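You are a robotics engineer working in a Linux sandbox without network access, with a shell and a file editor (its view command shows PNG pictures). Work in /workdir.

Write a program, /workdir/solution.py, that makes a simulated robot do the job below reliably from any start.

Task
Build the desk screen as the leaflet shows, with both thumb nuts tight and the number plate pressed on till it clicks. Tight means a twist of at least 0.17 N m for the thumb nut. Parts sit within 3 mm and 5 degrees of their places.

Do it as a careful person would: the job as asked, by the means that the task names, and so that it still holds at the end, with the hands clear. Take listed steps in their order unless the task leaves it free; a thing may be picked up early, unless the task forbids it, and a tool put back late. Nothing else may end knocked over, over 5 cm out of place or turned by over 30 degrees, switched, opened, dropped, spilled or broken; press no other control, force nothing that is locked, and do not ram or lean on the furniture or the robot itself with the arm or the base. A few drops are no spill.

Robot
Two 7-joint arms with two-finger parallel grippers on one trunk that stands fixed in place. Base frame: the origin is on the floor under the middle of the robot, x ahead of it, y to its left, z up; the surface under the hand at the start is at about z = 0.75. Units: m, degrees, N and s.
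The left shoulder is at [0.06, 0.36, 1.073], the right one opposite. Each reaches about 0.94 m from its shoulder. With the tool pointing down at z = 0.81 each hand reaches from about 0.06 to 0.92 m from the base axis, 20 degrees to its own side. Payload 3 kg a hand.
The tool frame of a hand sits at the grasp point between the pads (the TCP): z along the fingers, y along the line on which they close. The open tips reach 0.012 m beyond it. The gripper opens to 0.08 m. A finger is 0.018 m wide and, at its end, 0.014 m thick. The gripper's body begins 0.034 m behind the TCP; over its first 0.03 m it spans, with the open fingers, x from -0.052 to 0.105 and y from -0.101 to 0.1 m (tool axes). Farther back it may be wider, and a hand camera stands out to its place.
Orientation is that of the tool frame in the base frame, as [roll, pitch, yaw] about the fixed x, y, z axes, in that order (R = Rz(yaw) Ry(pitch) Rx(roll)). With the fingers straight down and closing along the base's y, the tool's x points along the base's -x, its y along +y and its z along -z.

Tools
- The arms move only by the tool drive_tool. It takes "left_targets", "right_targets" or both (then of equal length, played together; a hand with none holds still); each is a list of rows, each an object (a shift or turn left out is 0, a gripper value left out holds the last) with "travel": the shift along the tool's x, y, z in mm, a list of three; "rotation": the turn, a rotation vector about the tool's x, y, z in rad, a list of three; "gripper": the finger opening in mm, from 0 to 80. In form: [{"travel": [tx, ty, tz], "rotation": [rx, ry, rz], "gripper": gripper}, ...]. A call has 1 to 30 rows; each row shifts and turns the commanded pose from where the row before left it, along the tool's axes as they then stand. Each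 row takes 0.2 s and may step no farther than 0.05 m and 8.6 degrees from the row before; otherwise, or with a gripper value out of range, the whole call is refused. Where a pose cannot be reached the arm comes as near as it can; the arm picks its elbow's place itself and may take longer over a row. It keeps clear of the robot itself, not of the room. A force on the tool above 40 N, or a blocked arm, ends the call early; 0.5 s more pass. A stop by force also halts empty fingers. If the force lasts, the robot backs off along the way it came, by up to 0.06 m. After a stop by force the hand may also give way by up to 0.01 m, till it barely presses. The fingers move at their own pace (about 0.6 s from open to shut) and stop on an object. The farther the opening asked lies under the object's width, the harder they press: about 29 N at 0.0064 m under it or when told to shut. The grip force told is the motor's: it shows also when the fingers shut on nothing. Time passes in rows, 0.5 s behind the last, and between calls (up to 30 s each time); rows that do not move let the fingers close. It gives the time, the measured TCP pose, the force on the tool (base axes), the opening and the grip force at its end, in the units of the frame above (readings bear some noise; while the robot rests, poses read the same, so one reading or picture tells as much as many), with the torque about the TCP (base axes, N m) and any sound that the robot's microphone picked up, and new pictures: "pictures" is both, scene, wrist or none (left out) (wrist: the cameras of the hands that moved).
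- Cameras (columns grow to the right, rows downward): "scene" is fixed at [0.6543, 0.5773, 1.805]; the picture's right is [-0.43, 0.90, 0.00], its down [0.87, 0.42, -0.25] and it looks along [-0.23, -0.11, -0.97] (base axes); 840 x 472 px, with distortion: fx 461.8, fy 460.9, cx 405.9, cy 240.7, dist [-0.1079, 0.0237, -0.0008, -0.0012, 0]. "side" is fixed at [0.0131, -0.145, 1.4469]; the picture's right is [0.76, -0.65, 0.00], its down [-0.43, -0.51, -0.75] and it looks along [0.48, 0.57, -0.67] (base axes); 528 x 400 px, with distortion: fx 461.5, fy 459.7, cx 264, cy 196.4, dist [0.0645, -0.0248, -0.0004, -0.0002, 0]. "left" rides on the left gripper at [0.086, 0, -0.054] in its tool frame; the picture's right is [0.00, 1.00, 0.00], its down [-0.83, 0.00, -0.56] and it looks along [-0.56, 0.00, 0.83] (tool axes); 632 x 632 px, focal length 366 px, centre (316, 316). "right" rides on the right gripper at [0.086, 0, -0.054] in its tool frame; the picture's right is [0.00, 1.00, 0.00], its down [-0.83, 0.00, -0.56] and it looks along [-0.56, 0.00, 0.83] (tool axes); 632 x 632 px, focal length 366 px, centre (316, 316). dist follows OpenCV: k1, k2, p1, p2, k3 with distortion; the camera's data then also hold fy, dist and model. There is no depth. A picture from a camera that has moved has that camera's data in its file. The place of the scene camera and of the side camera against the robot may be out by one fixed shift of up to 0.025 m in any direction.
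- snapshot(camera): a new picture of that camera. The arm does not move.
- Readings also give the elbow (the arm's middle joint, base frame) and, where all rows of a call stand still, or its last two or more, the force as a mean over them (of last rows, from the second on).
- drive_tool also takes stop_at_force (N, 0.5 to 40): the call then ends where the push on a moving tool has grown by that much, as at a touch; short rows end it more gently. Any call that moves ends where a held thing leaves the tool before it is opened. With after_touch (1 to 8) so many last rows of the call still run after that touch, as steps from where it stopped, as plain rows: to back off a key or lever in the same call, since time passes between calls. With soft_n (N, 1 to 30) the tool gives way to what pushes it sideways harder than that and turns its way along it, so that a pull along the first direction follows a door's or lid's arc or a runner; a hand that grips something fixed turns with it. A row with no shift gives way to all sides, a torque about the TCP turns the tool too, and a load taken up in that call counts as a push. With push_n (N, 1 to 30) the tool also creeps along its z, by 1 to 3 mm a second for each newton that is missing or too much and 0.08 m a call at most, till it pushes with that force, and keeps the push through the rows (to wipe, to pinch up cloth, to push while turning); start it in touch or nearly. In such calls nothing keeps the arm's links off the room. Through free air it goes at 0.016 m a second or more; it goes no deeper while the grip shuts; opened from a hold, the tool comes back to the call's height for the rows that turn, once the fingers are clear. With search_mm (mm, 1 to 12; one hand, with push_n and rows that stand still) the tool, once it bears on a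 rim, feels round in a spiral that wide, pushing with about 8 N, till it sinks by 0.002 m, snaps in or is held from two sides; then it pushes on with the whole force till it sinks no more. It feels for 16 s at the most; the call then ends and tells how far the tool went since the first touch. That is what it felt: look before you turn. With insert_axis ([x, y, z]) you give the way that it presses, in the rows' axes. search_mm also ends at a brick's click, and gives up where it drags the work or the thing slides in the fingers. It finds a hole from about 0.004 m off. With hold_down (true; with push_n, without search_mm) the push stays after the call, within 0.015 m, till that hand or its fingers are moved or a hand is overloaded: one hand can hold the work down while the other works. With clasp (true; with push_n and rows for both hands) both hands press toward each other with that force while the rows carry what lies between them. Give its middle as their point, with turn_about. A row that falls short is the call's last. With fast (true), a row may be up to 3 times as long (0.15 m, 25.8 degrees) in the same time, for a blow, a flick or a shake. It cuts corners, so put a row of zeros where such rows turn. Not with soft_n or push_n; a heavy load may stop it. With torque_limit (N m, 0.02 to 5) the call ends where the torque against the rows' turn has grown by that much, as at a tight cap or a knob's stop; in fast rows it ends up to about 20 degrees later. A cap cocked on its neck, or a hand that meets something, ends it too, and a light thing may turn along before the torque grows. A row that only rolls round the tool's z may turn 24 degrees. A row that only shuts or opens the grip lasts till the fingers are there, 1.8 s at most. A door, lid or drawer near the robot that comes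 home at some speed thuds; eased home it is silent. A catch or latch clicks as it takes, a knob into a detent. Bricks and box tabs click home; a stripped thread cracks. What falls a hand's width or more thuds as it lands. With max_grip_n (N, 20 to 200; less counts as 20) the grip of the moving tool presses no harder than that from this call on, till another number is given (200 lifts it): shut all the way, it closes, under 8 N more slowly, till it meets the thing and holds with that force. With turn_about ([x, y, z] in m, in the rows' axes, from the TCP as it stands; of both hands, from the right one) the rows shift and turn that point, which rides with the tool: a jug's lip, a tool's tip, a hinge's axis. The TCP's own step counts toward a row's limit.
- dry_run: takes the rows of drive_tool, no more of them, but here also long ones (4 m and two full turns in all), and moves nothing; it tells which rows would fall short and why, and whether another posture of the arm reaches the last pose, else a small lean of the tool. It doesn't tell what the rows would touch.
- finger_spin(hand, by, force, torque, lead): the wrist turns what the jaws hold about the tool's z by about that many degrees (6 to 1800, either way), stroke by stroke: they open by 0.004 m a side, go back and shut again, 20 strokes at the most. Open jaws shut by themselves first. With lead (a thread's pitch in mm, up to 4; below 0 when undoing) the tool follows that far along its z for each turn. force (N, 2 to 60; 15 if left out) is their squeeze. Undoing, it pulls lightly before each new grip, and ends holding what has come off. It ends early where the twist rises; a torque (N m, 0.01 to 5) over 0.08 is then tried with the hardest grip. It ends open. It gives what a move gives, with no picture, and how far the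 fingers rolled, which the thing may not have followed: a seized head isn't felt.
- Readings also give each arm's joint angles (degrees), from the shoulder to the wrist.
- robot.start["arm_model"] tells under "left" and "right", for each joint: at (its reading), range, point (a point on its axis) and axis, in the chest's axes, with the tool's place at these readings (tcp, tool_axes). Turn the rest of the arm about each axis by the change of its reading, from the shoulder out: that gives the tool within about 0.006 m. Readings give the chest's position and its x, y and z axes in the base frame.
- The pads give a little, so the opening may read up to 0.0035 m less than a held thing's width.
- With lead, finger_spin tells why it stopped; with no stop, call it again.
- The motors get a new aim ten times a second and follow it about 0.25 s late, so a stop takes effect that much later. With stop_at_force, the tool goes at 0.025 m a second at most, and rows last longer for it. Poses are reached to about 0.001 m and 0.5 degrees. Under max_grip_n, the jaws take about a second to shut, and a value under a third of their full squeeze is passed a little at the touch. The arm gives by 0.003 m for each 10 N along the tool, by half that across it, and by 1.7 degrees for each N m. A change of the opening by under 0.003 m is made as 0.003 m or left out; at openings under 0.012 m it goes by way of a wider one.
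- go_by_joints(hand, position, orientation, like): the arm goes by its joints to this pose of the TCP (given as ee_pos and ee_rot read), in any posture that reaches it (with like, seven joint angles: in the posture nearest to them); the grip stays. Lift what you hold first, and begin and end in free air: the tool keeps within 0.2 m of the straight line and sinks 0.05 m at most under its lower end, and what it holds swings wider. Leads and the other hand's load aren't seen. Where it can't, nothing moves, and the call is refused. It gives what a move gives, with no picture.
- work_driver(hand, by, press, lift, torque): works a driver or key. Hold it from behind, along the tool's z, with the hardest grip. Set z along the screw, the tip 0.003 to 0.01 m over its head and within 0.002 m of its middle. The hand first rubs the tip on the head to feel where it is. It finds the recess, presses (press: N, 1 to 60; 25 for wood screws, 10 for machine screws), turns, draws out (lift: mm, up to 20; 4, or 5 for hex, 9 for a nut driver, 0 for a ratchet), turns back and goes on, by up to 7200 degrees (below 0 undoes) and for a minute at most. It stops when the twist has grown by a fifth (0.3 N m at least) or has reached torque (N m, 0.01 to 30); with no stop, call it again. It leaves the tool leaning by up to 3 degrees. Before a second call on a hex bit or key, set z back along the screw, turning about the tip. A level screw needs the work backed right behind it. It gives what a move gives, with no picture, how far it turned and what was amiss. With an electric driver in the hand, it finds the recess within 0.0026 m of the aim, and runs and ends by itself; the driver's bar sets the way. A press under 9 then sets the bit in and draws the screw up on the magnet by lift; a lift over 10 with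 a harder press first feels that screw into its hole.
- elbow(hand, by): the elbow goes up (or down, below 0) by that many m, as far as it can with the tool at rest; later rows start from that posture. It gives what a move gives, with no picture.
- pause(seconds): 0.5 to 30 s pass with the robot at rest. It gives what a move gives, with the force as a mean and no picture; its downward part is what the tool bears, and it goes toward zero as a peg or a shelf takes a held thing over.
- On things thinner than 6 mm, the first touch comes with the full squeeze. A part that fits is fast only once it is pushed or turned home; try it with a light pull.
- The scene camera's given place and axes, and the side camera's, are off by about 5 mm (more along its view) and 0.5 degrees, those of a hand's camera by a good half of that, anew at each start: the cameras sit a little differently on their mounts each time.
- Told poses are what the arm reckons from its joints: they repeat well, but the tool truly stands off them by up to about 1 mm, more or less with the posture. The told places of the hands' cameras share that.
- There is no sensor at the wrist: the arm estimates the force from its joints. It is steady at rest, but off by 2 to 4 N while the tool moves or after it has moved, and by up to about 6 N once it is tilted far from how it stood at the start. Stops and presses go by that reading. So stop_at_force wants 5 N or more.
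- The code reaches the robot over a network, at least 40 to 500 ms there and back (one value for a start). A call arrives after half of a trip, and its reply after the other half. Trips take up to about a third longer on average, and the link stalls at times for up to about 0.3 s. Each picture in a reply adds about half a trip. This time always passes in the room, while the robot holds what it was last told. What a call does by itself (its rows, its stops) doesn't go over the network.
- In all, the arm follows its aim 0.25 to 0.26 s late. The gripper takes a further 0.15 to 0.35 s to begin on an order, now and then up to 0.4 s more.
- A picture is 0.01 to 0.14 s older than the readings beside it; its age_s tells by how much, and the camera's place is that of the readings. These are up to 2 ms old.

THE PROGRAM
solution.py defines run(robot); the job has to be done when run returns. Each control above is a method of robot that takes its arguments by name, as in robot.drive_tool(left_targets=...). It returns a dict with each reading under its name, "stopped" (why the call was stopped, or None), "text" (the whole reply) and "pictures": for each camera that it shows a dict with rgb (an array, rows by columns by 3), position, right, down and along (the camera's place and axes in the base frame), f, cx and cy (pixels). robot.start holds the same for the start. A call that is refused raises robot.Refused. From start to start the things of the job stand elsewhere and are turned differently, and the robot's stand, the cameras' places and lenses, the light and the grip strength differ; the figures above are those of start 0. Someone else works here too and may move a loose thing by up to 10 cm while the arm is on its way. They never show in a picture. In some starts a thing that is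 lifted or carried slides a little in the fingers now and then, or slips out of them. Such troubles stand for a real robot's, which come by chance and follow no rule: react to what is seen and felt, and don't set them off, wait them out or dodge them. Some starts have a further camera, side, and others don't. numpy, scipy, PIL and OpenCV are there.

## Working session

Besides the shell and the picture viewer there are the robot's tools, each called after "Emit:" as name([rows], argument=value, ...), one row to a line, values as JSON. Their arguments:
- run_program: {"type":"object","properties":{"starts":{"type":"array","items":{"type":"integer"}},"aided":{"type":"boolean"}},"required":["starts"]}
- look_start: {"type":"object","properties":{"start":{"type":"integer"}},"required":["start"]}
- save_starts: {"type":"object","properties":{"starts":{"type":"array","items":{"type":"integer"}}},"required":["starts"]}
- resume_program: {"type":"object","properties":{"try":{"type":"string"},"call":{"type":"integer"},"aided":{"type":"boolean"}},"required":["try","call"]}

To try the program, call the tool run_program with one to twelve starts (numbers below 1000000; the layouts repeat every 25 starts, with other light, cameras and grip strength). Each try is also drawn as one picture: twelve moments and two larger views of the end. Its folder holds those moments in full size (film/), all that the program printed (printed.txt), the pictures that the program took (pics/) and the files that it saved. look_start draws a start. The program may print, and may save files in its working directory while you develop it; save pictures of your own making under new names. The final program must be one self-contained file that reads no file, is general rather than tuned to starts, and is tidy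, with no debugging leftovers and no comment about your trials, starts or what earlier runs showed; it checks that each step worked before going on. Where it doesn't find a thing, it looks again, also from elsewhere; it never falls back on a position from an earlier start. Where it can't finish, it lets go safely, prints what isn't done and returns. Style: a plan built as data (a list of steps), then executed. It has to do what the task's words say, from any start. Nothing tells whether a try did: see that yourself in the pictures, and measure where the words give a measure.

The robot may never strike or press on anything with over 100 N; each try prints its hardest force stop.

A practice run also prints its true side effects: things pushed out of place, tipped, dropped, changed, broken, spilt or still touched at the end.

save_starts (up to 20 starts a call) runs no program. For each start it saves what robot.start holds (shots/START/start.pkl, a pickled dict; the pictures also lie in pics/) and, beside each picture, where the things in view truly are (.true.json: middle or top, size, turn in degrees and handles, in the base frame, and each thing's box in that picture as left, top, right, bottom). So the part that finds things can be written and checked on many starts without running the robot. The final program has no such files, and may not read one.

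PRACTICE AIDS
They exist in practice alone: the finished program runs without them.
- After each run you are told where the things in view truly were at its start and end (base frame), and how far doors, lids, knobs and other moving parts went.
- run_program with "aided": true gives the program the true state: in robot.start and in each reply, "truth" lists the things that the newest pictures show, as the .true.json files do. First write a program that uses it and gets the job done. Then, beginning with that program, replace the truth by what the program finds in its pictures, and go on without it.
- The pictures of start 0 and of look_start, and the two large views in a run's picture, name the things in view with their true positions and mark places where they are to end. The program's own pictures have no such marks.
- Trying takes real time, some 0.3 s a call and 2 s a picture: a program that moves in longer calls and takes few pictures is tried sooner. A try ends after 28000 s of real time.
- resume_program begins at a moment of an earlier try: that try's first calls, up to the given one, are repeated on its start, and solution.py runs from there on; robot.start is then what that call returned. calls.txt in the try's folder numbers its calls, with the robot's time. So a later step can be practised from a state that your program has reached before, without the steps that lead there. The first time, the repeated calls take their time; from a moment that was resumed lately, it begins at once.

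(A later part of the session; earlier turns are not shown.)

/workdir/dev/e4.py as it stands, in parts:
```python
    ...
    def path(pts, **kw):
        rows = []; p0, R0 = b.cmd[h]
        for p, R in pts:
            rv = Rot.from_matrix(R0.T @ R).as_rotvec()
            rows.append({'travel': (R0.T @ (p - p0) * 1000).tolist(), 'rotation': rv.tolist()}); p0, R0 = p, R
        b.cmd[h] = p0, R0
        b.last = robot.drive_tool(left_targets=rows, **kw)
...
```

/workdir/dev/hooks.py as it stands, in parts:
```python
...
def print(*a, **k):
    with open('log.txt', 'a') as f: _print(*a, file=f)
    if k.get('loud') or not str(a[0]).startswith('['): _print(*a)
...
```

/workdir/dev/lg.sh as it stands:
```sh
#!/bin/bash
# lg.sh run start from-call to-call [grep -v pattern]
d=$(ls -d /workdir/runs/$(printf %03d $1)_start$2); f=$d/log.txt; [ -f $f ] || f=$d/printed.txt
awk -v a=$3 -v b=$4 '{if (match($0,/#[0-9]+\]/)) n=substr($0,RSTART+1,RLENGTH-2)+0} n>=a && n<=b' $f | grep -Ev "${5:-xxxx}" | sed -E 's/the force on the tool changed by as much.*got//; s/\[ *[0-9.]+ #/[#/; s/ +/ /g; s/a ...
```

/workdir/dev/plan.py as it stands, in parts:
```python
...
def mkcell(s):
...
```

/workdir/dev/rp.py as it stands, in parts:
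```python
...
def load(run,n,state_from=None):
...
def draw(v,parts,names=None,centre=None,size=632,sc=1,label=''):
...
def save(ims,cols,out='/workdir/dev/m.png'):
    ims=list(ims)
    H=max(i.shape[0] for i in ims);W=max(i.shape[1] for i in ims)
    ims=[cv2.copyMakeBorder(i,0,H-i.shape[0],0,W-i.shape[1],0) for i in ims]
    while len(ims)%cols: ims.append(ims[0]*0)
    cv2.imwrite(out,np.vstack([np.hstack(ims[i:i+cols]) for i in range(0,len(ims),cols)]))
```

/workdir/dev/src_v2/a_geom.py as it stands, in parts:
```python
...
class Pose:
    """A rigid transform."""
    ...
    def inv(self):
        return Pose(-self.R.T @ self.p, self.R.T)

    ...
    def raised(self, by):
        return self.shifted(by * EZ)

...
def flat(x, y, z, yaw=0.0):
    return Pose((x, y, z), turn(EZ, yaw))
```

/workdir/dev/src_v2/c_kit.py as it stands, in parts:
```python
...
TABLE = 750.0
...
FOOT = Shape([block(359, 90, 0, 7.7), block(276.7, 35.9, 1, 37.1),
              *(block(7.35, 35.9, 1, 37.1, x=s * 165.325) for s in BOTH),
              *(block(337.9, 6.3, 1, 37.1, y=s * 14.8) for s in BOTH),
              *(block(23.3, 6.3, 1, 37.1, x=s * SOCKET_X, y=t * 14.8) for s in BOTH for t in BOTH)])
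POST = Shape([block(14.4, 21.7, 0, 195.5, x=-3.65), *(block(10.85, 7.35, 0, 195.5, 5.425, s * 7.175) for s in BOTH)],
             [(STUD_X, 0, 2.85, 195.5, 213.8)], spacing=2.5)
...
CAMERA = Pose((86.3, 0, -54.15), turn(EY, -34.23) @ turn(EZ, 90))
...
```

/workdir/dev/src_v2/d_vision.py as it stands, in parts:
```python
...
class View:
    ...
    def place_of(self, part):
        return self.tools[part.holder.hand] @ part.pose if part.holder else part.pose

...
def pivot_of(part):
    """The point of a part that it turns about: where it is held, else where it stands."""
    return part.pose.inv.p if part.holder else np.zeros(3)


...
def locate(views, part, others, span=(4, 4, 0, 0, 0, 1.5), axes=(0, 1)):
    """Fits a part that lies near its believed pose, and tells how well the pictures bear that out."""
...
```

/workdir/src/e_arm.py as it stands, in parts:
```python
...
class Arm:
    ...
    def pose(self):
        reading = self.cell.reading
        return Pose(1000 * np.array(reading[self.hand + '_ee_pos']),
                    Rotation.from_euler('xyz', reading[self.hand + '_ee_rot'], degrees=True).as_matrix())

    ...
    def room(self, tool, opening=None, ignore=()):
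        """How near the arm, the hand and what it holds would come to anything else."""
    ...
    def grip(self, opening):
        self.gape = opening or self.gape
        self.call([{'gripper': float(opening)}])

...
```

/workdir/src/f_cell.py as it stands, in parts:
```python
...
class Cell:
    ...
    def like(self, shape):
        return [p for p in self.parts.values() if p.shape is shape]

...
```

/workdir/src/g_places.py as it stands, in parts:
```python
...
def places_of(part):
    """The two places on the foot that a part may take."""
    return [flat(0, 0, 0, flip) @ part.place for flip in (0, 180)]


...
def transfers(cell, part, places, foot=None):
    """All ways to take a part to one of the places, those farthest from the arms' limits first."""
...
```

```bash
cd /workdir; grep -n "TRANSFER frosted" runs/020_start32/log.txt; awk '/TRANSFER frosted/{on=1} on' runs/020_start32/log.txt | sed -E 's/the force on the tool changed by as much.*got//; s/\[ *[0-9.]+ #/[#/; s/ +/ /g; s/array//g' | awk '/HELD/{k=$6; if(k==last){n++; if(n>1) next} else n=0; last=k} {print}' | cut -c1-200 | head -70
```

```text
127:[ 311.3 #100] TRANSFER frosted pane left 45 place [  0.    0.  146.5] grip [ 0.  0. 48.] 0
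310:[ 385.9 #117] TRANSFER frosted pane left 45 place [  0.    0.  146.5] grip [-0.03  0.   48.69] 0
484:[ 433.1 #128] TRANSFER frosted pane left 45 place [  0.    0.  146.5] grip [-0.03  0.   48.69] 0
[#100] TRANSFER frosted pane left 45 place [ 0. 0. 146.5] grip [ 0. 0. 48.] 0
[#103] locate first post [37] q0.83 moved [ 0.11 -0.23 0.05 0.04 -0.02 -0.21] [392.82 340.69 762.8 ] y35.27 t0.27
[#104] locate second post [38] q0.67 moved [ 0.1 0.04 0.39 -0.01 0.01 0.23] [639.08 514.17 762.24] y-143.93 t0.15
[#105] locate frosted pane [39] q0.82 moved [ 0.06 -1.41 0.25 0.14 0.04 -0.16] [510.25 747.42 758.31] y23.94 t0.16
[#106] locate frosted pane [40] q0.92 moved [-0.69 -0.1 -0.11 -0.15 0.06 0.07] [509.66 747.05 758.2 ] y24.01 t0.08
[#106] settle [-0.42 0.2 -0.01]
[#107] feel False miss [-0.02 0.2 0.59 0.09 -0.09 0.16] F [-1.1 -0.3 0.7] T [0.0, -0.05, 0.07] q [ 7 47 -49 114 52 45 -49]
[#108] grip 0 5.8999999999999995 32.7 [-1.2 -0.6 0.9]
[#109] truth frosted pane [509. 747. 794.] 24.0 0
[#109] feel False miss [-0.72 0.5 -0.01 0.09 -0.09 0.06] F [-1.1 0.1 -1.9] T [-0.18, 0.01, -0.04] q [ 9 44 -52 114 49 46 -48]
[#110] truth frosted pane [509. 747. 815.] 24.0 0
[#111] truth frosted pane [ 515. 427. 1011.] 35.0 0
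[#114] locate foot [41] q0.84 moved [ 0.94 1.7 -0.12 0.15 -0.14 -0.18] [515.94 429.45 750.27] y35.07 t0.20
[#114] locate frosted pane HELD [41] q0.23 moved [-0.8 -0. -3.56 -0. 0.28 -0. ] [ 1.03 -0. 52.25] y-180.00 t179.72
[#114] locate frosted pane HELD [41] q0.17 moved [-2.9 0. 0.44 0. 1.61 0. ] [-2.02 0. 54.25] y180.00 t165.61
[#115] truth frosted pane [516. 427. 985.] 35.0 0
[#116] locate foot [42] q0.83 moved [ 0.97 1.61 0.01 0.15 -0.13 -0.16] [516.01 429.39 750.4 ] y35.09 t0.20
[#116] locate frosted pane HELD [42] q0.17 moved [-0.71 -0. 0.04 -0. 0.32 -0. ] [ 0.94 -0. 48.64] y-180.00 t179.68
[#116] locate frosted pane HELD [42] q0.19 moved [ 2.04 -0. -0.79 -0. -0.22 -0. ] [-8.84 -0. 53.95] y-180.00 t163.78
[#116] TROUBLE Trouble the frosted pane is not to be seen in the fingers
While trying to slide the frosted pane into the joining rail: the frosted pane is not to be seen in the fingers
[#117] truth frosted pane [ 515. 427. 1015.] 35.0 0
[#117] feel False miss [-0.2 -0.2 -0.6 0. 0. 0. ] F [-0.1 -1.3 -2.6] T [0.14, -0.06, 0.03] q [ 94 43 -112 134 42 71 -5]
[#117] TRANSFER frosted pane left 45 place [ 0. 0. 146.5] grip [-0.03 0. 48.69] 0
[#120] truth frosted pane [422. 417. 998.] 35.0 0
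[#120] locate first post [43] q0.79 moved [ 0.51 -0.34 -0.67 -0.13 -0.05 -0.39] [393.43 340.7 762.13] y34.88 t0.28
[#121] truth frosted pane [587. 532. 997.] 35.0 0
[#121] locate second post [44] q0.85 moved [ 0.12 -0.27 0.26 0.08 0.01 -0.81] [638.83 514.31 762.5 ] y-144.74 t0.18
[#125] locate foot [45] q0.80 moved [ 0.5 1.06 0.69 0.33 -0.16 -0.23] [515.95 428.67 751.08] y35.02 t0.36
[#125] locate frosted pane HELD [45] q0.13 moved [-0.78 0. 4.76 0. -1.02 0. ] [-0.03 0. 43.93] y180.00 t178.98
[#125] locate frosted pane HELD [45] q0.18 moved [-2.36 0. -0.23 0. 1.02 0. ] [-3.27 0. 54.73] y180.00 t165.02
[#127] locate foot [46] q0.79 moved [ 0.53 0.77 0.99 0.21 -0.14 -0.18] [516.13 428.45 751.38] y35.08 t0.25
[#127] locate frosted pane HELD [46] q0.18 moved [-0.66 -0. -0.41 -0. 0.18 -0. ] [ 0.78 -0. 49.1 ] y-180.00 t179.82
[#127] locate frosted pane HELD [46] q0.20 moved [ 2.49 -0. -1.38 -0. -1.08 -0. ] [-10.25 -0. 54.25] y-180.00 t162.92
[#127] TROUBLE Trouble the frosted pane is not to be seen in the fingers
While trying to slide the frosted pane into the joining rail: the frosted pane is not to be seen in the fingers
[#128] feel False miss [ 0. 0.1 -0.1 0.06 -0.08 0.1 ] F [-1.6 -0.8 -3.5] T [-0.07, -0.1, -0.19] q [ 96 41 -112 134 40 70 -4]
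[#128] TRANSFER frosted pane left 45 place [ 0. 0. 146.5] grip [-0.03 0. 48.69] 0
[#129] TEXT stopped in row 23 (left hand): the held thing left the tool; the commanded pose is now the measured one ('l', ([ 515.6, 427.7, 1051.2]), ([-1. , -1.3, -0.3]))
[#129] truth frosted pane [513. 426. 927.] 35.0 0
[#129] TROUBLE Trouble the frosted pane slipped out of the fingers
While trying to slide the frosted pane into the joining rail: the frosted pane slipped out of the fingers
[#130] grip 20.0 19.900000000000002 0.0 [-0.8 -1.3 0.2]
[#132] weigh panel stand 47 q0.88 [507.84 752.19 750.22] y23.99 t0.01
[#132] locate frosted pane [47] q0.25 moved [-4.1 4.11 0.03 -0. -0.03 -1.85] [504.45 749.71 758.03] y22.15 t0.03
[#132] locate frosted pane [47] q0.26 moved [ 2.13 2.09 0.01 0. 0. -1.2 ] [508.04 442.73 750.01] y35.37 t0.00
[#132] locate frosted pane [47] q0.02 moved [-0.13 1.56 -0. -0.02 0. 1.43] [490.49 426.91 750. ] y40.69 t0.02
[#132] locate frosted pane [47] q0.00 moved [ 0.01 3.75 -0. 0. 0. 0.86] [501.64 427. 750. ] y32.04 t0.00
[#132] locate frosted pane [47] q0.28 moved [ 1.64 -4.02 -0.01 -0.01 0.01 0.27] [523.39 433.71 749.99] y39.52 t0.01
[#133] weigh panel stand 48 q0.78 [507.76 752.42 749.84] y23.98 t0.00
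[#133] locate frosted pane [48] q0.00 moved [-0. -0.25 0.02 0.05 0.01 -0.16] [509.89 747.62 758.02] y23.83 t0.05
[#133] locate frosted pane [48] q0.00 moved [0. 0. 0. 0. 0. 0.] [491.57 443.79 750. ] y36.56 t0.00
[#133] locate frosted pane [48] q0.56 moved [-1.81 -2.84 0.01 0.01 -0. 0.05] [529.65 422.42 750.01] y33.92 t0.01
[#133] locate frosted pane [48] q0.00 moved [0. 0. 0. 0. 0. 0.] [481.57 435.79 750. ] y36.56 t0.00
[#133] locate frosted pane [48] q0.14 moved [ 0.66 -0.44 0.01 -0. -0. -1.18] [444.36 451.83 750.01] y35.38 t0.00
[#133] TROUBLE Trouble there is no room to take the frosted pane
While trying to slide the frosted pane into the joining rail: there is no room to take the frosted pane
[#133] TROUBLE Trouble there is no room to take the frosted pane
While trying to slide the frosted pane into the joining rail: there is no room to take the frosted pane
[#133] TROUBLE Trouble there is no room to take the frosted pane
While trying to slide the frosted pane into the joining rail: there is no room to take the frosted pane
[#133] STEP slide the frosted pane into the joining rail False 5
Not done: slide the frosted pane into the joining rail; lay the top rail over the studs; screw the first thumb nut tight; screw the second thumb nut tight; press the number plate on till it clicks
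```

```bash
cd /workdir && for s in 9 34; do echo == $s; grep -n -B6 -A4 "TROUBLE" runs/020_start$s/log.txt | sed -E 's/the force on the tool changed by as much.*got//; s/ +/ /g; s/array//g' | cut -c1-250; grep "passed its limit" -B3 -A2 runs/020_start$s/log.txt | sed -E 's/ +/ /g; s/array//g' | cut -c1-300; done
```

```text
== 9
29-[ 136.7 #33] grip 0 22.1 35.9 [ 1.9 -0.5 1.1]
30-[ 139.3 #34] truth grooved post [ 596. -111. 886.] -139.0 0
31-[ 139.3 #34] feel False miss [ 0.11 -0.05 0.12 0.13 0.04 0.16] F [ 0.7 0.9 -1.9] T [-0.23, 0.06, -0.1] q [44 35 -3 84 2 62 81]
32-[ 140.6 #35] truth grooved post [ 596. -110. 906.] -139.0 0
33-[ 143.2 #36] TEXT left hand out of reach, approached as far as the arm can: row 9 (row 9: the arm is stretched; short by 0.005 m and 1.0 degrees) ('l', ([ 685. , -130.6, 1004.2]), ([ 0.4, -0.3, -0.5]))
34-[ 143.2 #36] truth grooved post [ 685. -130. 925.] -178.0 0
35:[ 143.2 #36] TROUBLE Trouble the left arm cannot reach its aim
36-While trying to stand the first post in its socket: the left arm cannot reach its aim
37-[ 143.2 #36] TRANSFER first post left -15 place [-150. 0. 12.] grip [ -0.05 0. 186.12] 0
38-[ 151.1 #37] truth grooved post [554. 13. 924.] 13.0 0
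39-[ 155.6 #38] truth grooved post [506. 65. 904.] -49.0 0
[ 385.5 #110] feel False miss [ 0.18 -0.66 -0.16 -0.11 0.04 0.01] F [ 0.5 -0.7 0.2] T [-0.08, 0.11, 0.3] q [-109 -45 122 80 44 69 -39]
[ 386.4 #111] locate foot [40] q0.86 moved [ 0.4 0.92 -0.75 0.15 -0.12 -0.14] [702.88 -41.83 749.31] y-49.32 t0.19
[ 386.4 #111] locate pin board HELD [40] q0.74 moved [-0.57 0. -0.41 0. -0.09 0. ] [-16.39 -0. 87.12] y-180.00 t171.84
[ 393.1 #112] TEXT stops so far: 1, the hardest at 56 N | stopped in row 13 (left hand): the force on the tool passed its limit at 56 N (the readings are from after the stop); the commanded pose is now the measured one ('l', ([683.5, -22.5, 905.8]), ([ 1. , -0.5, -1. ]))
[ 393.1 #112] feel True miss [-0.62 -0.06 38.24 0.86 0.61 -0.06] F [ 1. -0.5 -1. ] T [-0.1, 0.05, 0.14] q [-111 -53 128 85 50 58 -43]
[ 394.0 #113] TEXT stops so far: 1, the hardest at 56 N ('l', ([683.4, -22.8, 905.6]), ([ 1.2, -0.5, -1.2]))
== 34
31-[ 143.0 #33] grip 0 22.1 32.3 [-1. -1.1 -1.5]
32-[ 145.8 #34] truth grooved post [ 596. -111. 869.] -140.0 0
33-[ 145.8 #34] feel False miss [ 0.14 0.43 -0.4 -0.21 0.06 0.06] F [ 0.1 -0.9 -3.6] T [0.08, -0.01, 0.04] q [42 35 -1 84 1 61 81]
34-[ 147.2 #35] truth grooved post [ 596. -111. 889.] -140.0 0
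35-[ 150.9 #36] TEXT left hand out of reach, approached as far as the arm can: row 9 (row 9: the arm is stretched; short by 0.005 m and 2.0 degrees) ('l', ([ 683.3, -131.1, 1003.7]), ([ 0.2, -0.6, -3.2]))
36-[ 150.9 #36] truth grooved post [ 683. -130. 908.] -179.0 0
37:[ 150.9 #36] TROUBLE Trouble the left arm cannot reach its aim
38-While trying to stand the first post in its socket: the left arm cannot reach its aim
39-[ 150.9 #36] TRANSFER first post left -16 place [-150. 0. 12.] grip [ -0.33 0. 186.2 ] 0
40-[ 159.1 #37] truth grooved post [570. -9. 908.] 13.0 0
41-[ 163.8 #38] truth grooved post [529. 36. 888.] -50.0 0
[ 492.9 #131] locate pin board HELD [45] q0.34 moved [-1.06 -0. -1.3 0. -2.29 -0. ] [-12.52 -0. 83.75] y-180.00 t167.11
[ 492.9 #131] locate pin board HELD [45] q0.32 moved [-1.94 0. 0.04 0. -0.49 0. ] [-3.19 -0. 82.48] y-180.00 t161.31
[ 492.9 #131] locate pin board HELD [45] q0.26 moved [ 0.83 -0. -1.02 -0. 0.83 -0. ] [ 2.78 -0. 83.94] y-180.00 t155.99
[ 509.4 #132] TEXT stops so far: 1, the hardest at 40 N | stopped in row 13 (left hand): the force on the tool passed its limit at 40 N (the readings are from after the stop); the commanded pose is now the measured one ('l', ([683.8, -23.4, 904.9]), ([-1.6, -3.1, -3.4]))
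[ 509.4 #132] truth pin board [702. -43. 869.] -50.0 0
[ 509.4 #132] feel True miss [ 0.26 -0.21 35.19 0.28 0.11 -0.05] F [-1.6 -3.1 -3.4] T [0.3, 0.03, -0.01] q [-108 -57 123 84 56 62 -46]
```

```bash
cd /workdir && W=260 dev/lg.sh 20 9 20 42 'weigh' | head -40; grep -n "^3[5-7] " runs/020_start9/calls.txt; ls runs/020_start9/pics | head -5
```

```text
[#20] settle [-0.12 0.27 0.3 ]
[#21] feel False miss [ 0.28 0.47 -0.3 -0.31 -0.15 -0. ] F [ 1.5 -0.6 2.2] T [-0.14, 0.25, 0.37] q [ 15 62 19 75 -30 27 -165]
[#22] grip 0 36.0 36.3 [ 0.2 -2.3 2. ]
[#23] truth screen foot [703. -43. 769.] -49.0 0
[#24] feel False miss [-0.3 0. 5.9 -0. -0. -0.1] F [ 2.4 -1.1 1.7] T [0.27, -0.18, 0.81] q [ 9 57 26 87 -31 23 -182]
[#25] grip 50 50.0 0.1 [ 1.4 -1.1 2.1]
[#28] locate foot [11] q0.80 moved [-0.07 0.04 -0.49 0. 0.01 0.09] [701.82 -42.87 749.51] y-49.14 t0.01
[#28] STEP bring the foot within reach True 0
[#28] TRANSFER first post left -113 place [150. -0. 12.] grip [ 0. 0. 186.] 0
[#29] locate foot [12] q0.88 moved [ 0.76 0.18 0.63 -0. -0.01 -0.02] [702.45 -43.32 750.14] y-49.16 t0.00
[#30] locate first post [13] q0.73 moved [-0.41 0.09 0.21 -0.02 -0.03 0.34] [ 596.66 -110.62 754.28] y-139.56 t0.05
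[#31] locate first post [14] q0.95 moved [ 0.28 -0.18 0.04 -0.12 0.11 -0.48] [ 596.32 -110.67 754.32] y-140.04 t0.18
[#31] settle [-0.29 -0.05 -0.08]
[#32] feel False miss [ 0.11 -0.05 0.02 0.13 0.04 0.16] F [ 1.8 -0.3 1. ] T [-0.1, 0.06, 0.13] q [44 37 -3 85 2 59 81]
[#33] grip 0 22.1 35.9 [ 1.9 -0.5 1.1]
[#34] truth grooved post [ 596. -111. 886.] -139.0 0
[#34] feel False miss [ 0.11 -0.05 0.12 0.13 0.04 0.16] F [ 0.7 0.9 -1.9] T [-0.23, 0.06, -0.1] q [44 35 -3 84 2 62 81]
[#35] truth grooved post [ 596. -110. 906.] -139.0 0
[#36] TEXT left hand out of reach, approached as far as the arm can: row 9 (row 9: the arm is stretched; short by 0.005 m and 1.0 degrees) ('l', ([ 685. , -130.6, 1004.2]), ([ 0.4, -0.3, -0.5]))
[#36] truth grooved post [ 685. -130. 925.] -178.0 0
[#36] TROUBLE Trouble the left arm cannot reach its aim
While trying to stand the first post in its socket: the left arm cannot reach its aim
[#36] TRANSFER first post left -15 place [-150. 0. 12.] grip [ -0.05 0. 186.12] 0
[#37] truth grooved post [554. 13. 924.] 13.0 0
[#38] truth grooved post [506. 65. 904.] -49.0 0
[#38] locate foot [15] q0.71 moved [-0.34 0.14 -0.39 0.01 -0. 0.23] [702.34 -42.97 749.75] y-48.93 t0.01
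[#39] truth grooved post [604. 70. 909.] -49.0 0
[#39] locate first post HELD [16] q0.81 moved [ 0.58 -0.04 -0.12 0. -0.03 -0.02] [ 0.71 0.03 186.24] y0.02 t179.97
[#39] locate foot [16] q0.89 moved [ 0.15 -0.38 0.47 -0.01 0. -0.22] [702.15 -43.33 750.22] y-49.15 t0.00
[#40] truth grooved post [604. 70. 899.] -49.0 0
[#40] settle [-0. -0.01 -0.45 -0.02 -0.03 -0.48]
[#41] truth grooved post [604. 70. 890.] -49.0 0
[#41] feel False miss [-0.15 -0.44 -0.17 0.19 -0.1 -0.08] F [-0.1 -0.9 0.9] T [-0.07, -0.11, 0.12] q [ 1 20 29 110 -12 53 -193]
[#42] locate first post HELD [17] q0.85 moved [ 0.03 -0.01 0.03 -0.01 0.11 0.03] [ 0.4 0.07 186.22] y-0.00 t179.92
35:35 140.6 s drive_tool
36:36 143.2 s drive_tool
37:37 151.1 s drive_tool
000_left.json
000_left.png
000_right.json
000_right.png
000_scene.json
```

```bash
cd /workdir && W=260 dev/lg.sh 20 9 96 125 'weigh' | awk '/HELD/{k=$6; if(k==last){next}; last=k} {print}' | head -60
```

```text
[#96] truth pin board [ 701. -41. 1020.] -49.0 1
[#96] feel False miss [-1.7 1.9 -1.11 -0.59 -0.38 0.01] F [ 0.1 0.3 -3.1] T [-0.23, 0.09, -0.12] q [-108 -43 121 81 43 70 -40]
[#98] locate foot [36] q0.84 moved [-0.63 1.86 -1.54 -0.15 -0.22 -0.14] [702.92 -40.43 748.52] y-49.31 t0.27
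[#98] locate pin board HELD [36] q0.82 moved [ 0.51 -0. 1.14 -0. -0.05 -0. ] [-18.13 -0. 86.58] y-180.00 t171.87
[#99] settle [ 0.13 -0.04 0.06 -0.12 -0.26 -0.1 ]
[#100] feel False miss [ 0.25 0.15 -0.11 0.09 -0.05 -0.06] F [-0.2 0.2 -0.1] T [-0.17, 0.13, 0.14] q [-109 -44 122 81 43 69 -39]
[#101] locate foot [37] q0.84 moved [-0.64 1.91 -1.58 -0.12 -0.19 -0.09] [702.95 -40.4 748.48] y-49.27 t0.22
[#101] locate pin board HELD [37] q0.81 moved [ 0.01 -0. 0.04 -0. 0.04 -0. ] [-18.08 -0. 86.56] y-180.00 t171.83
[#102] TEXT stopped in row 13 (left hand): ('l', ([683.3, -21.3, 907.1]), ([ 1.4, -1.7, 0. ]))
[#102] feel True miss [ 0.65 -0.55 39.89 0.46 0.13 -0.05] F [ 1.4 -1.7 0. ] T [0.06, 0.48, -0.05] q [-111 -53 129 86 50 57 -44]
[#103] locate foot [38] q0.78 moved [-0.02 1.19 -1.18 -0.05 -0.28 -0.33] [702.81 -41.34 748.87] y-49.51 t0.29
[#103] locate pin board HELD [38] q0.90 moved [-1.47 0. -0.75 0. -0.07 0. ] [-16.62 -0. 87.07] y-180.00 t171.90
[#104] feel False miss [-0.15 1.75 -0.41 -0.47 -0.02 0.38] F [ 0. 0.3 -2.7] T [-0.22, -0.05, 0.02] q [-108 -44 120 80 44 71 -39]
[#106] locate foot [39] q0.85 moved [ 0.21 1.51 -1.34 -0.11 -0.21 -0.22] [703.21 -41.3 748.72] y-49.40 t0.24
[#106] locate pin board HELD [39] q0.86 moved [ 0.42 -0. 0.35 -0. 0.14 -0. ] [-16.87 -0. 86.82] y-180.00 t171.75
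[#108] truth pin board [ 704. -45. 1011.] -49.0 0
[#109] settle [ 0.2 -0.45 0.13 0.29 -0.37 0.4 ]
[#110] truth pin board [ 704. -45. 1002.] -49.0 0
[#110] feel False miss [ 0.18 -0.66 -0.16 -0.11 0.04 0.01] F [ 0.5 -0.7 0.2] T [-0.08, 0.11, 0.3] q [-109 -45 122 80 44 69 -39]
[#111] locate foot [40] q0.86 moved [ 0.4 0.92 -0.75 0.15 -0.12 -0.14] [702.88 -41.83 749.31] y-49.32 t0.19
[#111] locate pin board HELD [40] q0.74 moved [-0.57 0. -0.41 0. -0.09 0. ] [-16.39 -0. 87.12] y-180.00 t171.84
[#112] TEXT stops so far: 1, the hardest at 56 N | stopped in row 13 (left hand): the force on the tool passed its limit at 56 N (the readings are from after the stop); the commanded pose is now the measured one ('l', ([683.5, -22.5, 905.8]), ([ 1. , -0.5, -1.
[#112] feel True miss [-0.62 -0.06 38.24 0.86 0.61 -0.06] F [ 1. -0.5 -1. ] T [-0.1, 0.05, 0.14] q [-111 -53 128 85 50 58 -43]
[#113] TEXT stops so far: 1, the hardest at 56 N ('l', ([683.4, -22.8, 905.6]), ([ 1.2, -0.5, -1.2]))
[#113] locate foot [41] q0.76 moved [ 0.11 0.64 -0.74 -0.02 -0.32 -0.4 ] [702.49 -41.8 749.32] y-49.58 t0.33
[#113] locate pin board HELD [41] q0.85 moved [-1.38 0. -0.36 0. -1.27 0. ] [-16.9 -0. 86.93] y-180.00 t173.11
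[#114] TEXT stops so far: 1, the hardest at 56 N ('l', ([ 683.9, -22.4, 1055.5]), ([ 0.4, -0.6, -0.7]))
[#114] feel False miss [-0.22 0.04 -0.06 -0.33 -0.16 -0.09] F [ 0.4 -0.6 -0.7] T [-0.15, 0.1, -0.13] q [-108 -45 120 79 44 71 -39]
[#115] TEXT stops so far: 1, the hardest at 56 N ('l', ([ 684.9, -23. , 1056.1]), ([ 0.5, -0.7, -0.2]))
[#116] TEXT stops so far: 1, the hardest at 56 N ('l', ([ 684.8, -23.1, 1055.9]), ([ 0.4, -0.7, -0.1]))
[#116] locate foot [42] q0.84 moved [ 0.46 1.45 -1.33 -0.08 -0.25 -0.26] [703.32 -41.53 748.72] y-49.44 t0.27
[#116] locate pin board HELD [42] q0.88 moved [ 0.65 -0. 0.71 -0. 0.03 -0. ] [-17.58 -0. 86.31] y-180.00 t173.08
[#117] TEXT stops so far: 1, the hardest at 56 N ('l', ([ 683.5, -21.7, 1045.5]), ([-0.8, 0.1, -0.3]))
[#118] TEXT stops so far: 1, the hardest at 56 N ('l', ([ 683.1, -22.2, 1045.6]), ([-0.1, -1.4, -0.4]))
[#119] TEXT stops so far: 1, the hardest at 56 N ('l', ([ 683.9, -21.8, 1045.5]), ([-0.6, -1.6, -1.3]))
[#119] settle [ 0.36 -0.09 0.13 0.44 -0.02 -0.49]
[#120] TEXT stops so far: 1, the hardest at 56 N ('l', ([ 683.9, -21.7, 1036.4]), ([ 0.4, -1.5, 0.8]))
[#120] feel False miss [ 0.51 -0.09 -0.22 0.09 0.08 0.02] F [ 0.4 -1.5 0.8] T [0.04, 0.06, 0.15] q [-109 -46 122 79 43 71 -39]
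[#121] TEXT stops so far: 1, the hardest at 56 N ('l', ([ 684. , -21.6, 1036.6]), ([ 0.3, -1.6, 0.9]))
[#121] locate foot [43] q0.84 moved [ 0.25 1.45 -1.24 0.01 -0.39 -0.36] [703.18 -41.37 748.82] y-49.53 t0.39
[#121] locate pin board HELD [43] q0.83 moved [0.61 0. 0.27 0. 0.15 0. ] [-18. -0. 86.17] y-180.00 t172.93
[#122] TEXT stops so far: 1, the hardest at 56 N | stopped in row 15 (left hand): ('l', ([683.9, -22.4, 883. ]), ([ 3. , -3.5, -1.6]))
[#122] truth pin board [702. -44. 849.] -49.0 0
[#122] feel True miss [ 0.51 -0.79 15.38 0.42 0.62 -0.2 ] F [ 3. -3.5 -1.6] T [-0.05, 0.32, 0.09] q [-112 -56 129 84 51 58 -44]
[#123] TEXT stops so far: 1, the hardest at 56 N ('l', ([683.5, -22.5, 884. ]), ([ 3.9, -4.8, -0.8]))
[#123] locate foot [44] q0.77 moved [ 0.55 1.27 -0.8 0.27 -0.42 -0.23] [703.24 -41.71 749.26] y-49.41 t0.50
[#123] locate pin board HELD [44] q0.88 moved [-1.49 0. -1.02 0. -0.36 0. ] [-16.94 -0. 86.9 ] y-180.00 t173.29
[#124] TEXT stops so far: 1, the hardest at 56 N ('l', ([ 681.7, -19.4, 1055.7]), ([-0.4, -0.9, -2.2]))
[#124] feel False miss [-1.69 2.21 0.08 -0.32 -0.67 0.26] F [-0.4 -0.9 -2.2] T [-0.12, 0.01, -0.11] q [-108 -45 119 79 44 72 -39]
[#125] TEXT stops so far: 1, the hardest at 56 N ('l', ([ 682.6, -21.1, 1056.2]), ([ 0.8, -0.1, -0.9]))
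```

```bash
cd /workdir && grep -h "TRANSFER pin" runs/020_start9/log.txt runs/020_start34/log.txt runs/018_start*/log.txt | cut -c1-150; cat > dev/t5.py <<'EOF'
from plan import *
cell,T=mkcell(9); foot=cell.foot
foot.pose=flat(702.5,-43,TABLE,-49.2)
for p,pl in zip(cell.like(POST),places_of(cell.like(POST)[0])): p.pose=foot.pose@pl; p.fitted=True
part=cell.parts['pin board']
for t in transfers(cell,part,places_of(part))[:14]:
    put=foot.pose@t.place@t.grip
    print(t.arm.hand,round(t.ease),round(t.merit),t.grip.p,round(180-t.grip.tilt),put.p,(foot.pose.inv@put)(CAMERA.p),[round(t.arm.room(put.raised(h),26,ignore=[part]),1) for h in (0,15,38,60)])
EOF
cd dev; python3 t5.py
```

```text
[ 262.1 #72] TRANSFER pin board left 30 place [ 0.  0. 38.] grip [-30.    0.   85.2] 8
[ 298.5 #75] TRANSFER pin board left 30 place [ 0.  0. 38.] grip [-30.    0.   85.2] 8
[ 158.4 #49] TRANSFER pin board left 45 place [ 0.  0. 38.] grip [ 0.  0. 84.] 0
[ 158.4 #56] TRANSFER pin board left 45 place [ 0.  0. 38.] grip [ 0.  0. 84.] 0
[ 155.7 #51] TRANSFER pin board left 45 place [ 0.  0. 38.] grip [ 0.  0. 84.] 0
[ 170.6 #50] TRANSFER pin board left 45 place [ 0.  0. 38.] grip [ 0.  0. 84.] 0
[ 210.5 #69] TRANSFER pin board left 45 place [ 0.  0. 38.] grip [ 0.  0. 84.] 0
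[ 281.9 #86] TRANSFER pin board left 45 place [ 0.  0. 38.] grip [ 1.3  0.  84.1] 0
[ 157.0 #54] TRANSFER pin board left 45 place [ 0.  0. 38.] grip [ 0.  0. 84.] 0
[ 173.0 #60] TRANSFER pin board left 45 place [ 0.  0. 38.] grip [ 0.  0. 84.] 0
[ 205.5 #64] TRANSFER pin board left 45 place [ 0.  0. 38.] grip [ 0.  0. 84.] 0
[ 148.9 #53] TRANSFER pin board left 45 place [ 0.  0. 38.] grip [ 0.  0. 84.] 0
[ 181.6 #58] TRANSFER pin board left 45 place [ 0.  0. 38.] grip [ 0.  0. 84.] 0
[ 222.6 #78] TRANSFER pin board left 45 place [ 0.  0. 38.] grip [ 0.  0. 84.] 0
left 31 5 [-30.    0.   85.2] 8 [682.9 -20.3 873.2] [-123.     0.   164.8] [np.float64(0.0), np.float64(0.0), np.float64(0.0), np.float64(0.0)]
left 16 -1 [-15.    0.   85.2] 8 [692.7 -31.6 873.2] [-108.    -0.   164.8] [np.float64(5.8), np.float64(7.8), np.float64(11.0), np.float64(14.1)]
left 2 -6 [ 0.   0.  85.2] 8 [702.5 -43.  873.2] [-93.   -0.  164.8] [np.float64(20.8), np.float64(22.7), np.float64(25.9), np.float64(28.9)]
left 5 -13 [-30.   0.  84.] 0 [682.9 -20.3 872. ] [-116.3    0.   176.2] [np.float64(3.6), np.float64(3.6), np.float64(3.6), np.float64(11.1)]
left -10 -19 [-15.   0.  84.] 0 [692.7 -31.6 872. ] [-101.3    0.   176.2] [np.float64(18.6), np.float64(18.6), np.float64(18.6), np.float64(21.4)]
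left -24 -24 [ 0.  0. 84.] 0 [702.5 -43.  872. ] [-86.3   0.  176.2] [np.float64(33.6), np.float64(33.6), np.float64(33.6), np.float64(35.3)]
left -24 -24 [ 0.  0. 84.] 0 [702.5 -43.  872. ] [-86.3   0.  176.2] [np.float64(33.6), np.float64(33.6), np.float64(33.6), np.float64(35.3)]
left -12 -29 [15.   0.  85.2] 8 [712.3 -54.4 873.2] [-78.    0.  164.8] [np.float64(35.8), np.float64(37.5), np.float64(40.7), np.float64(43.8)]
left -10 -42 [-15.   0.  84.] 0 [712.3 -54.4 872. ] [101.3   0.  176.2] [np.float64(18.6), np.float64(18.6), np.float64(18.6), np.float64(21.4)]
left -10 -42 [-15.   0.  84.] 0 [712.3 -54.4 872. ] [-71.3   0.  176.2] [np.float64(48.6), np.float64(48.6), np.float64(48.6), np.float64(49.8)]
left -38 -47 [15.  0. 84.] 0 [712.3 -54.4 872. ] [-71.3   0.  176.2] [np.float64(48.6), np.float64(48.6), np.float64(48.6), np.float64(49.8)]
left -24 -47 [ 0.  0. 84.] 0 [702.5 -43.  872. ] [ 86.3  -0.  176.2] [np.float64(33.6), np.float64(33.6), np.float64(33.6), np.float64(35.3)]
left -24 -47 [ 0.  0. 84.] 0 [702.5 -43.  872. ] [ 86.3  -0.  176.2] [np.float64(33.6), np.float64(33.6), np.float64(33.6), np.float64(35.3)]
left -24 -47 [ 0.  0. 84.] 0 [702.5 -43.  872. ] [-86.3   0.  176.2] [np.float64(33.6), np.float64(33.6), np.float64(33.6), np.float64(35.3)]
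```

```bash
cd /workdir && cat > dev/t3.py <<'EOF'
from rp import *
ims=[]
v,parts=load('/workdir/runs/020_start9',38,39); ims.append(draw(v,parts,['pin board'],None,632,1,'s9 pin stop'))
v,parts=load('/workdir/runs/020_start32',42); ims.append(draw(v,parts,[],v.place_of(parts['frosted pane']).p,316,2,'s32 pane'))
v,parts=load('/workdir/runs/020_start32',42); ims.append(draw(v,parts,['frosted pane'],v.place_of(parts['frosted pane']).p,316,2,'s32 pane'))
v,parts=load('/workdir/runs/020_start32',41); ims.append(draw(v,parts,[],None,632,1,'s32 pane'))
save(ims,2)
EOF
cd dev; python3 t3.py
```

```text
(no output)
```

View /workdir/dev/m.png

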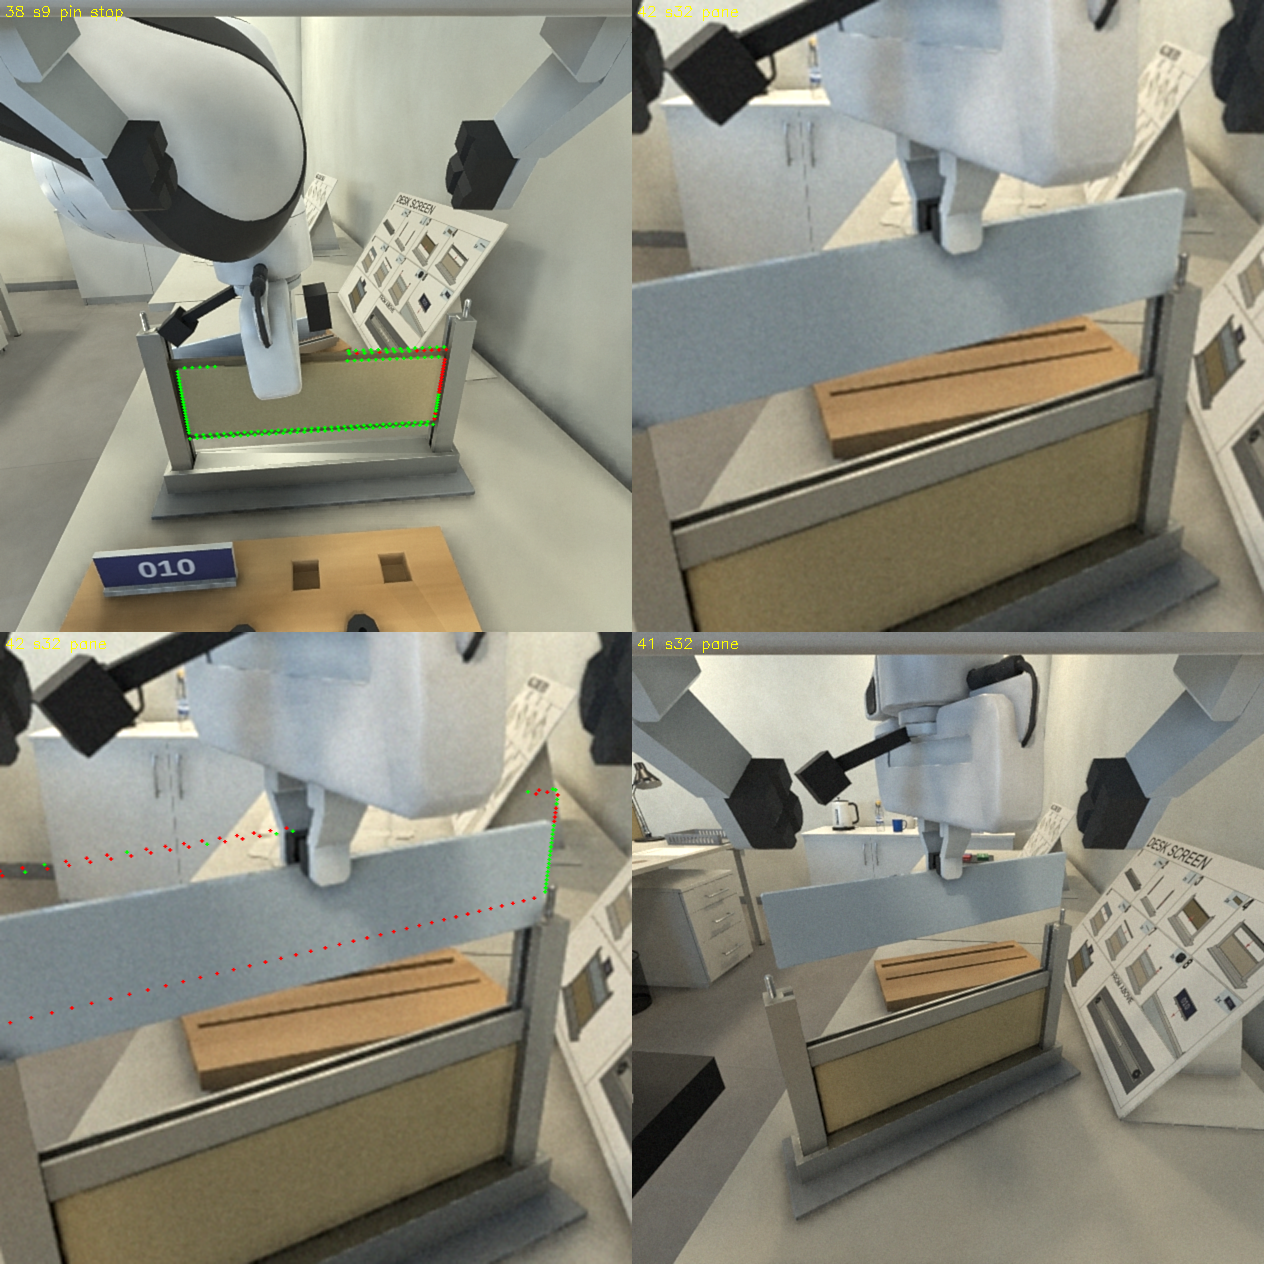

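```bash
cd /workdir && cat > dev/t6.py <<'EOF'
from rp import *
import os
from multiprocessing import Pool
def job(a):
    run,n=a
    v,parts=load(run,n)
    held=[p for p in parts.values() if p.holder is v.arm]
    if not held: return None
    part=held[0]; known=[p for p in parts.values() if p.pose is not None]
    if part.shape is FOOT: return None
    # nominal height
    was=part.pose; piv=pivot_of(part); was=was@Pose((0,0,piv[2]-part.grasp))
    out=[]
    for drop in range(0,25,4):
        part.pose=was@Pose((0,0,-drop))
        q=locate([v],part,known,(1.5,0,2,0,0,0),axes=())
        out.append((q,pivot_of(part)[2]-part.grasp))
    return f'{os.path.basename(run)[:11]:11} {n:3} {part.name[:12]:12} '+' '.join(f'{q:.2f}({z:4.1f})' for q,z in out)
jobs=[]
for run in sorted(glob.glob('/workdir/runs/020_*'))+['/workdir/runs/018_start2','/workdir/runs/018_start14']:
    seen={}
    for f in sorted(glob.glob(run+'/v*.pkl')):
        d=pickle.load(open(f,'rb'))
        for k,s in d['state'].items():
            if s[2]==d['hand']:
                seen[k]=seen.get(k,0)+1
                if seen[k]<=(2 if k in('pin board','frosted pane','joining rail') else 1) and not k.startswith('second'): jobs.append((run,int(f[-7:-4])))
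with Pool(os.cpu_count()) as P: R=[r for r in P.map(job,jobs) if r]
for r in sorted(R,key=lambda r:r[16:28]): print(r)
EOF
cd dev; nproc; time python3 t6.py
```

```text
2
020_start26  15 first post   0.90(-0.2) 0.09( 3.8) 0.44( 8.6) 0.48(14.9) 0.52(14.8) 0.30(21.8) 0.24(25.0)
020_start27  12 first post   0.87( 0.7) 0.51( 3.3) 0.37( 8.9) 0.41(13.5) 0.47(14.9) 0.32(21.4) 0.23(24.6)
020_start28  18 first post   0.70(-0.2) 0.29( 1.2) 0.26( 8.5) 0.34(11.3) 0.40(15.2) 0.35(18.9) 0.30(22.4)
020_start29  12 first post   0.81( 0.1) 0.28( 1.1) 0.53( 6.7) 0.37(11.7) 0.39(14.7) 0.33(20.3) 0.26(25.2)
020_start30  12 first post   0.71( 0.4) 0.46( 3.0) 0.47( 6.8) 0.38(12.1) 0.33(16.9) 0.29(18.2) 0.20(23.7)
020_start31  12 first post   0.86( 0.0) 0.49( 3.8) 0.39( 7.9) 0.42(12.5) 0.49(12.5) 0.27(21.3) 0.19(24.5)
020_start32  12 first post   0.79(-1.0) 0.41( 5.0) 0.37( 8.0) 0.56(11.7) 0.45(17.2) 0.17(19.5) 0.17(23.6)
020_start33  18 first post   0.77( 0.2) 0.22( 3.0) 0.37( 6.9) 0.41(11.4) 0.45(14.3) 0.24(20.3) 0.19(25.1)
020_start34  15 first post   0.21(-0.1) 0.32( 2.8) 0.23( 7.8) 0.24(13.8) 0.58(17.2) 0.63(17.3) 0.30(22.9)
020_start35  12 first post   0.75( 0.2) 0.13( 1.1) 0.38( 6.6) 0.40(13.2) 0.43(14.5) 0.27(21.2) 0.25(24.6)
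020_start36  12 first post   0.86( 0.8) 0.55( 3.4) 0.38( 8.5) 0.47(12.8) 0.46(14.8) 0.43(18.2) 0.25(25.5)
020_start9   15 first post   0.73( 0.2) 0.52( 3.1) 0.49( 6.7) 0.47(11.9) 0.43(15.1) 0.32(20.1) 0.41(21.3)
018_start2   12 first post   0.90( 0.6) 0.55( 3.4) 0.45( 6.6) 0.49(14.0) 0.62(14.6) 0.26(22.0) 0.29(22.6)
018_start14  12 first post   0.74( 0.7) 0.42( 3.5) 0.44( 7.3) 0.39(13.5) 0.35(16.2) 0.31(20.6) 0.19(25.4)
020_start26  66 first thumb  0.53( 1.2) 0.50( 1.7) 0.30(10.2) 0.26(14.0) 0.26(13.5) 0.19(20.5) 0.22(22.5)
020_start27  57 first thumb  0.54(-0.5) 0.12( 3.7) 0.20(11.5) 0.19(11.6) 0.19(19.0) 0.18(20.2) 0.14(22.3)
020_start28  64 first thumb  0.69(-0.2) 0.24( 4.3) 0.30(10.8) 0.26(11.2) 0.13(14.7) 0.21(20.3) 0.20(24.3)
020_start29  62 first thumb  0.61(-0.5) 0.23( 3.4) 0.26(10.5) 0.40(10.8) 0.28(14.8) 0.21(19.5) 0.29(24.0)
020_start30  58 first thumb  0.65(-0.4) 0.62(-0.1) 0.11( 9.8) 0.10(10.4) 0.15(14.2) 0.23(18.3) 0.17(24.5)
020_start31  57 first thumb  0.63(-0.5) 0.12( 3.8) 0.15( 7.3) 0.18(12.2) 0.13(17.6) 0.18(19.9) 0.25(22.8)
020_start33  70 first thumb  0.77(-1.9) 0.08( 3.9) 0.16(11.6) 0.20(12.3) 0.11(17.4) 0.15(22.6) 0.07(23.6)
020_start34  79 first thumb  0.62(-0.5) 0.16( 3.1) 0.18(10.0) 0.18(11.0) 0.29(19.4) 0.24(20.6) 0.24(24.2)
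020_start35  60 first thumb  0.71( 0.7) 0.65( 0.7) 0.16( 7.7) 0.18(12.1) 0.14(17.4) 0.20(20.4) 0.23(25.6)
020_start36  94 first thumb  0.48( 0.2) 0.22( 4.2) 0.17( 6.7) 0.22(11.5) 0.17(14.2) 0.23(21.2) 0.28(25.3)
020_start9   77 first thumb  0.43(-0.5) 0.47( 0.2) 0.16(10.8) 0.16(11.0) 0.14(17.8) 0.19(18.0) 0.16(24.0)
018_start2   64 first thumb  0.45(-0.4) 0.51(-0.4) 0.11(12.2) 0.11(13.2) 0.12(18.8) 0.17(20.1) 0.10(26.0)
018_start14  75 first thumb  0.54(-0.0) 0.17( 3.9) 0.14(10.1) 0.16(11.3) 0.09(13.9) 0.10(20.3) 0.24(24.8)
020_start32  43 frosted pane 0.48( 4.0) 0.57(12.7) 0.59(14.7) 0.87(16.8) 0.86(16.9) 0.88(17.0) 0.88(18.4)
020_start32  44 frosted pane 0.28( 3.8) 0.79(14.1) 0.67(15.7) 0.88(17.9) 0.89(18.1) 0.87(19.0) 0.87(19.2)
020_start26  82 number plate 0.90( 0.2) 0.87( 1.2) 0.76( 4.9) 0.68( 7.6) 0.52(12.8) 0.21(18.0) 0.39(23.8)
020_start27  74 number plate 0.93( 2.1) 0.93( 2.2) 0.61( 5.8) 0.58( 8.8) 0.44(15.4) 0.34(19.3) 0.38(24.2)
020_start28  76 number plate 0.90( 1.9) 0.90( 1.8) 0.70( 2.7) 0.57( 9.6) 0.40(14.7) 0.35(21.5) 0.33(23.2)
020_start29  74 number plate 0.92( 2.1) 0.93( 2.1) 0.84( 4.1) 0.70( 9.3) 0.51(14.3) 0.50(16.6) 0.46(21.7)
020_start30  70 number plate 0.92( 1.1) 0.82( 2.2) 0.63( 8.7) 0.62( 9.4) 0.55(14.5) 0.53(15.5) 0.36(24.1)
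020_start31  69 number plate 0.90( 2.2) 0.91( 2.6) 0.79( 3.7) 0.71( 6.6) 0.53( 9.8) 0.36(19.7) 0.38(23.8)
020_start33  82 number plate 0.93( 1.7) 0.91( 2.0) 0.71( 4.3) 0.51(11.1) 0.40(15.3) 0.42(21.2) 0.42(24.3)
020_start34  91 number plate 0.91( 1.5) 0.92( 1.5) 0.59(10.9) 0.63(11.4) 0.58(17.6) 0.56(20.9) 0.52(24.6)
020_start35  72 number plate 0.94( 1.7) 0.94( 2.0) 0.65( 5.5) 0.52( 9.2) 0.51(12.0) 0.37(19.6) 0.39(23.7)
020_start36 106 number plate 0.95( 2.3) 0.92( 2.4) 0.69( 4.4) 0.66( 9.4) 0.41(14.6) 0.39(16.4) 0.14(23.6)
020_start9   92 number plate 0.89( 1.6) 0.89( 2.1) 0.60( 7.1) 0.59(11.0) 0.58(14.8) 0.61(18.7) 0.60(19.4)
018_start2   76 number plate 0.92( 1.2) 0.85( 3.2) 0.66( 5.5) 0.28(12.1) 0.56(16.4) 0.53(20.1) 0.08(21.8)
018_start14  99 number plate 0.92( 2.0) 0.92( 2.1) 0.60( 7.1) 0.59( 7.5) 0.44(14.8) 0.48(17.4) 0.34(23.7)
018_start14  37 pin board    0.86(-1.8) 0.64( 0.2) 0.59( 4.8) 0.38( 8.2) 0.48(14.4) 0.40(22.9) 0.39(25.6)
018_start14  38 pin board    0.91(-1.7) 0.68(-0.0) 0.56( 4.9) 0.35( 8.9) 0.40(15.1) 0.42(23.3) 0.36(25.8)
020_start26  59 top rail     0.66( 1.2) 0.52( 1.6) 0.20( 3.3) 0.05( 9.6) 0.04(16.3) 0.03(19.3) 0.06(24.5)
020_start27  50 top rail     0.53( 0.4) 0.48( 1.2) 0.07( 6.3) 0.10(12.5) 0.06(15.8) 0.05(19.4) 0.07(24.4)
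020_start28  57 top rail     0.64( 1.3) 0.62( 1.4) 0.15( 5.2) 0.10(12.0) 0.04(16.3) 0.10(20.9) 0.08(23.3)
020_start29  51 top rail     0.51( 1.4) 0.49( 1.5) 0.30( 1.7) 0.09(11.0) 0.10(15.5) 0.08(21.5) 0.10(22.0)
020_start30  51 top rail     0.58( 0.9) 0.51( 1.2) 0.05( 7.2) 0.01( 9.6) 0.02(16.6) 0.02(20.6) 0.00(23.9)
020_start31  50 top rail     0.51( 1.0) 0.56( 1.3) 0.20( 1.1) 0.00(12.6) 0.00(14.5) 0.00(21.0) 0.00(25.0)
020_start33  63 top rail     0.62( 0.6) 0.50( 1.2) 0.00( 5.0) 0.00(10.3) 0.04(16.2) 0.04(18.6) 0.01(24.0)
020_start34  72 top rail     0.56( 0.7) 0.41( 1.0) 0.11( 7.5) 0.12(11.8) 0.09(15.7) 0.10(20.0) 0.10(22.6)
020_start35  53 top rail     0.61( 0.8) 0.43( 1.3) 0.20( 6.5) 0.19(12.5) 0.09(15.8) 0.10(19.5) 0.09(25.7)
020_start36  87 top rail     0.55( 0.3) 0.30( 0.6) 0.11( 6.4) 0.15(12.3) 0.09(16.2) 0.06(18.9) 0.09(24.9)
020_start9   69 top rail     0.63( 1.1) 0.65( 1.4) 0.25( 1.3) 0.00( 8.8) 0.00(15.7) 0.01(19.1) 0.00(23.4)
018_start2   56 top rail     0.55( 0.8) 0.55( 1.0) 0.22( 1.6) 0.05(11.3) 0.02(16.2) 0.02(20.8) 0.02(23.0)
018_start14  67 top rail     0.56( 1.6) 0.54( 1.7) 0.24( 2.0) 0.06(10.7) 0.02(16.8) 0.02(19.6) 0.03(24.5)
real	0m10.356s
user	0m17.765s
sys	0m0.153s
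```

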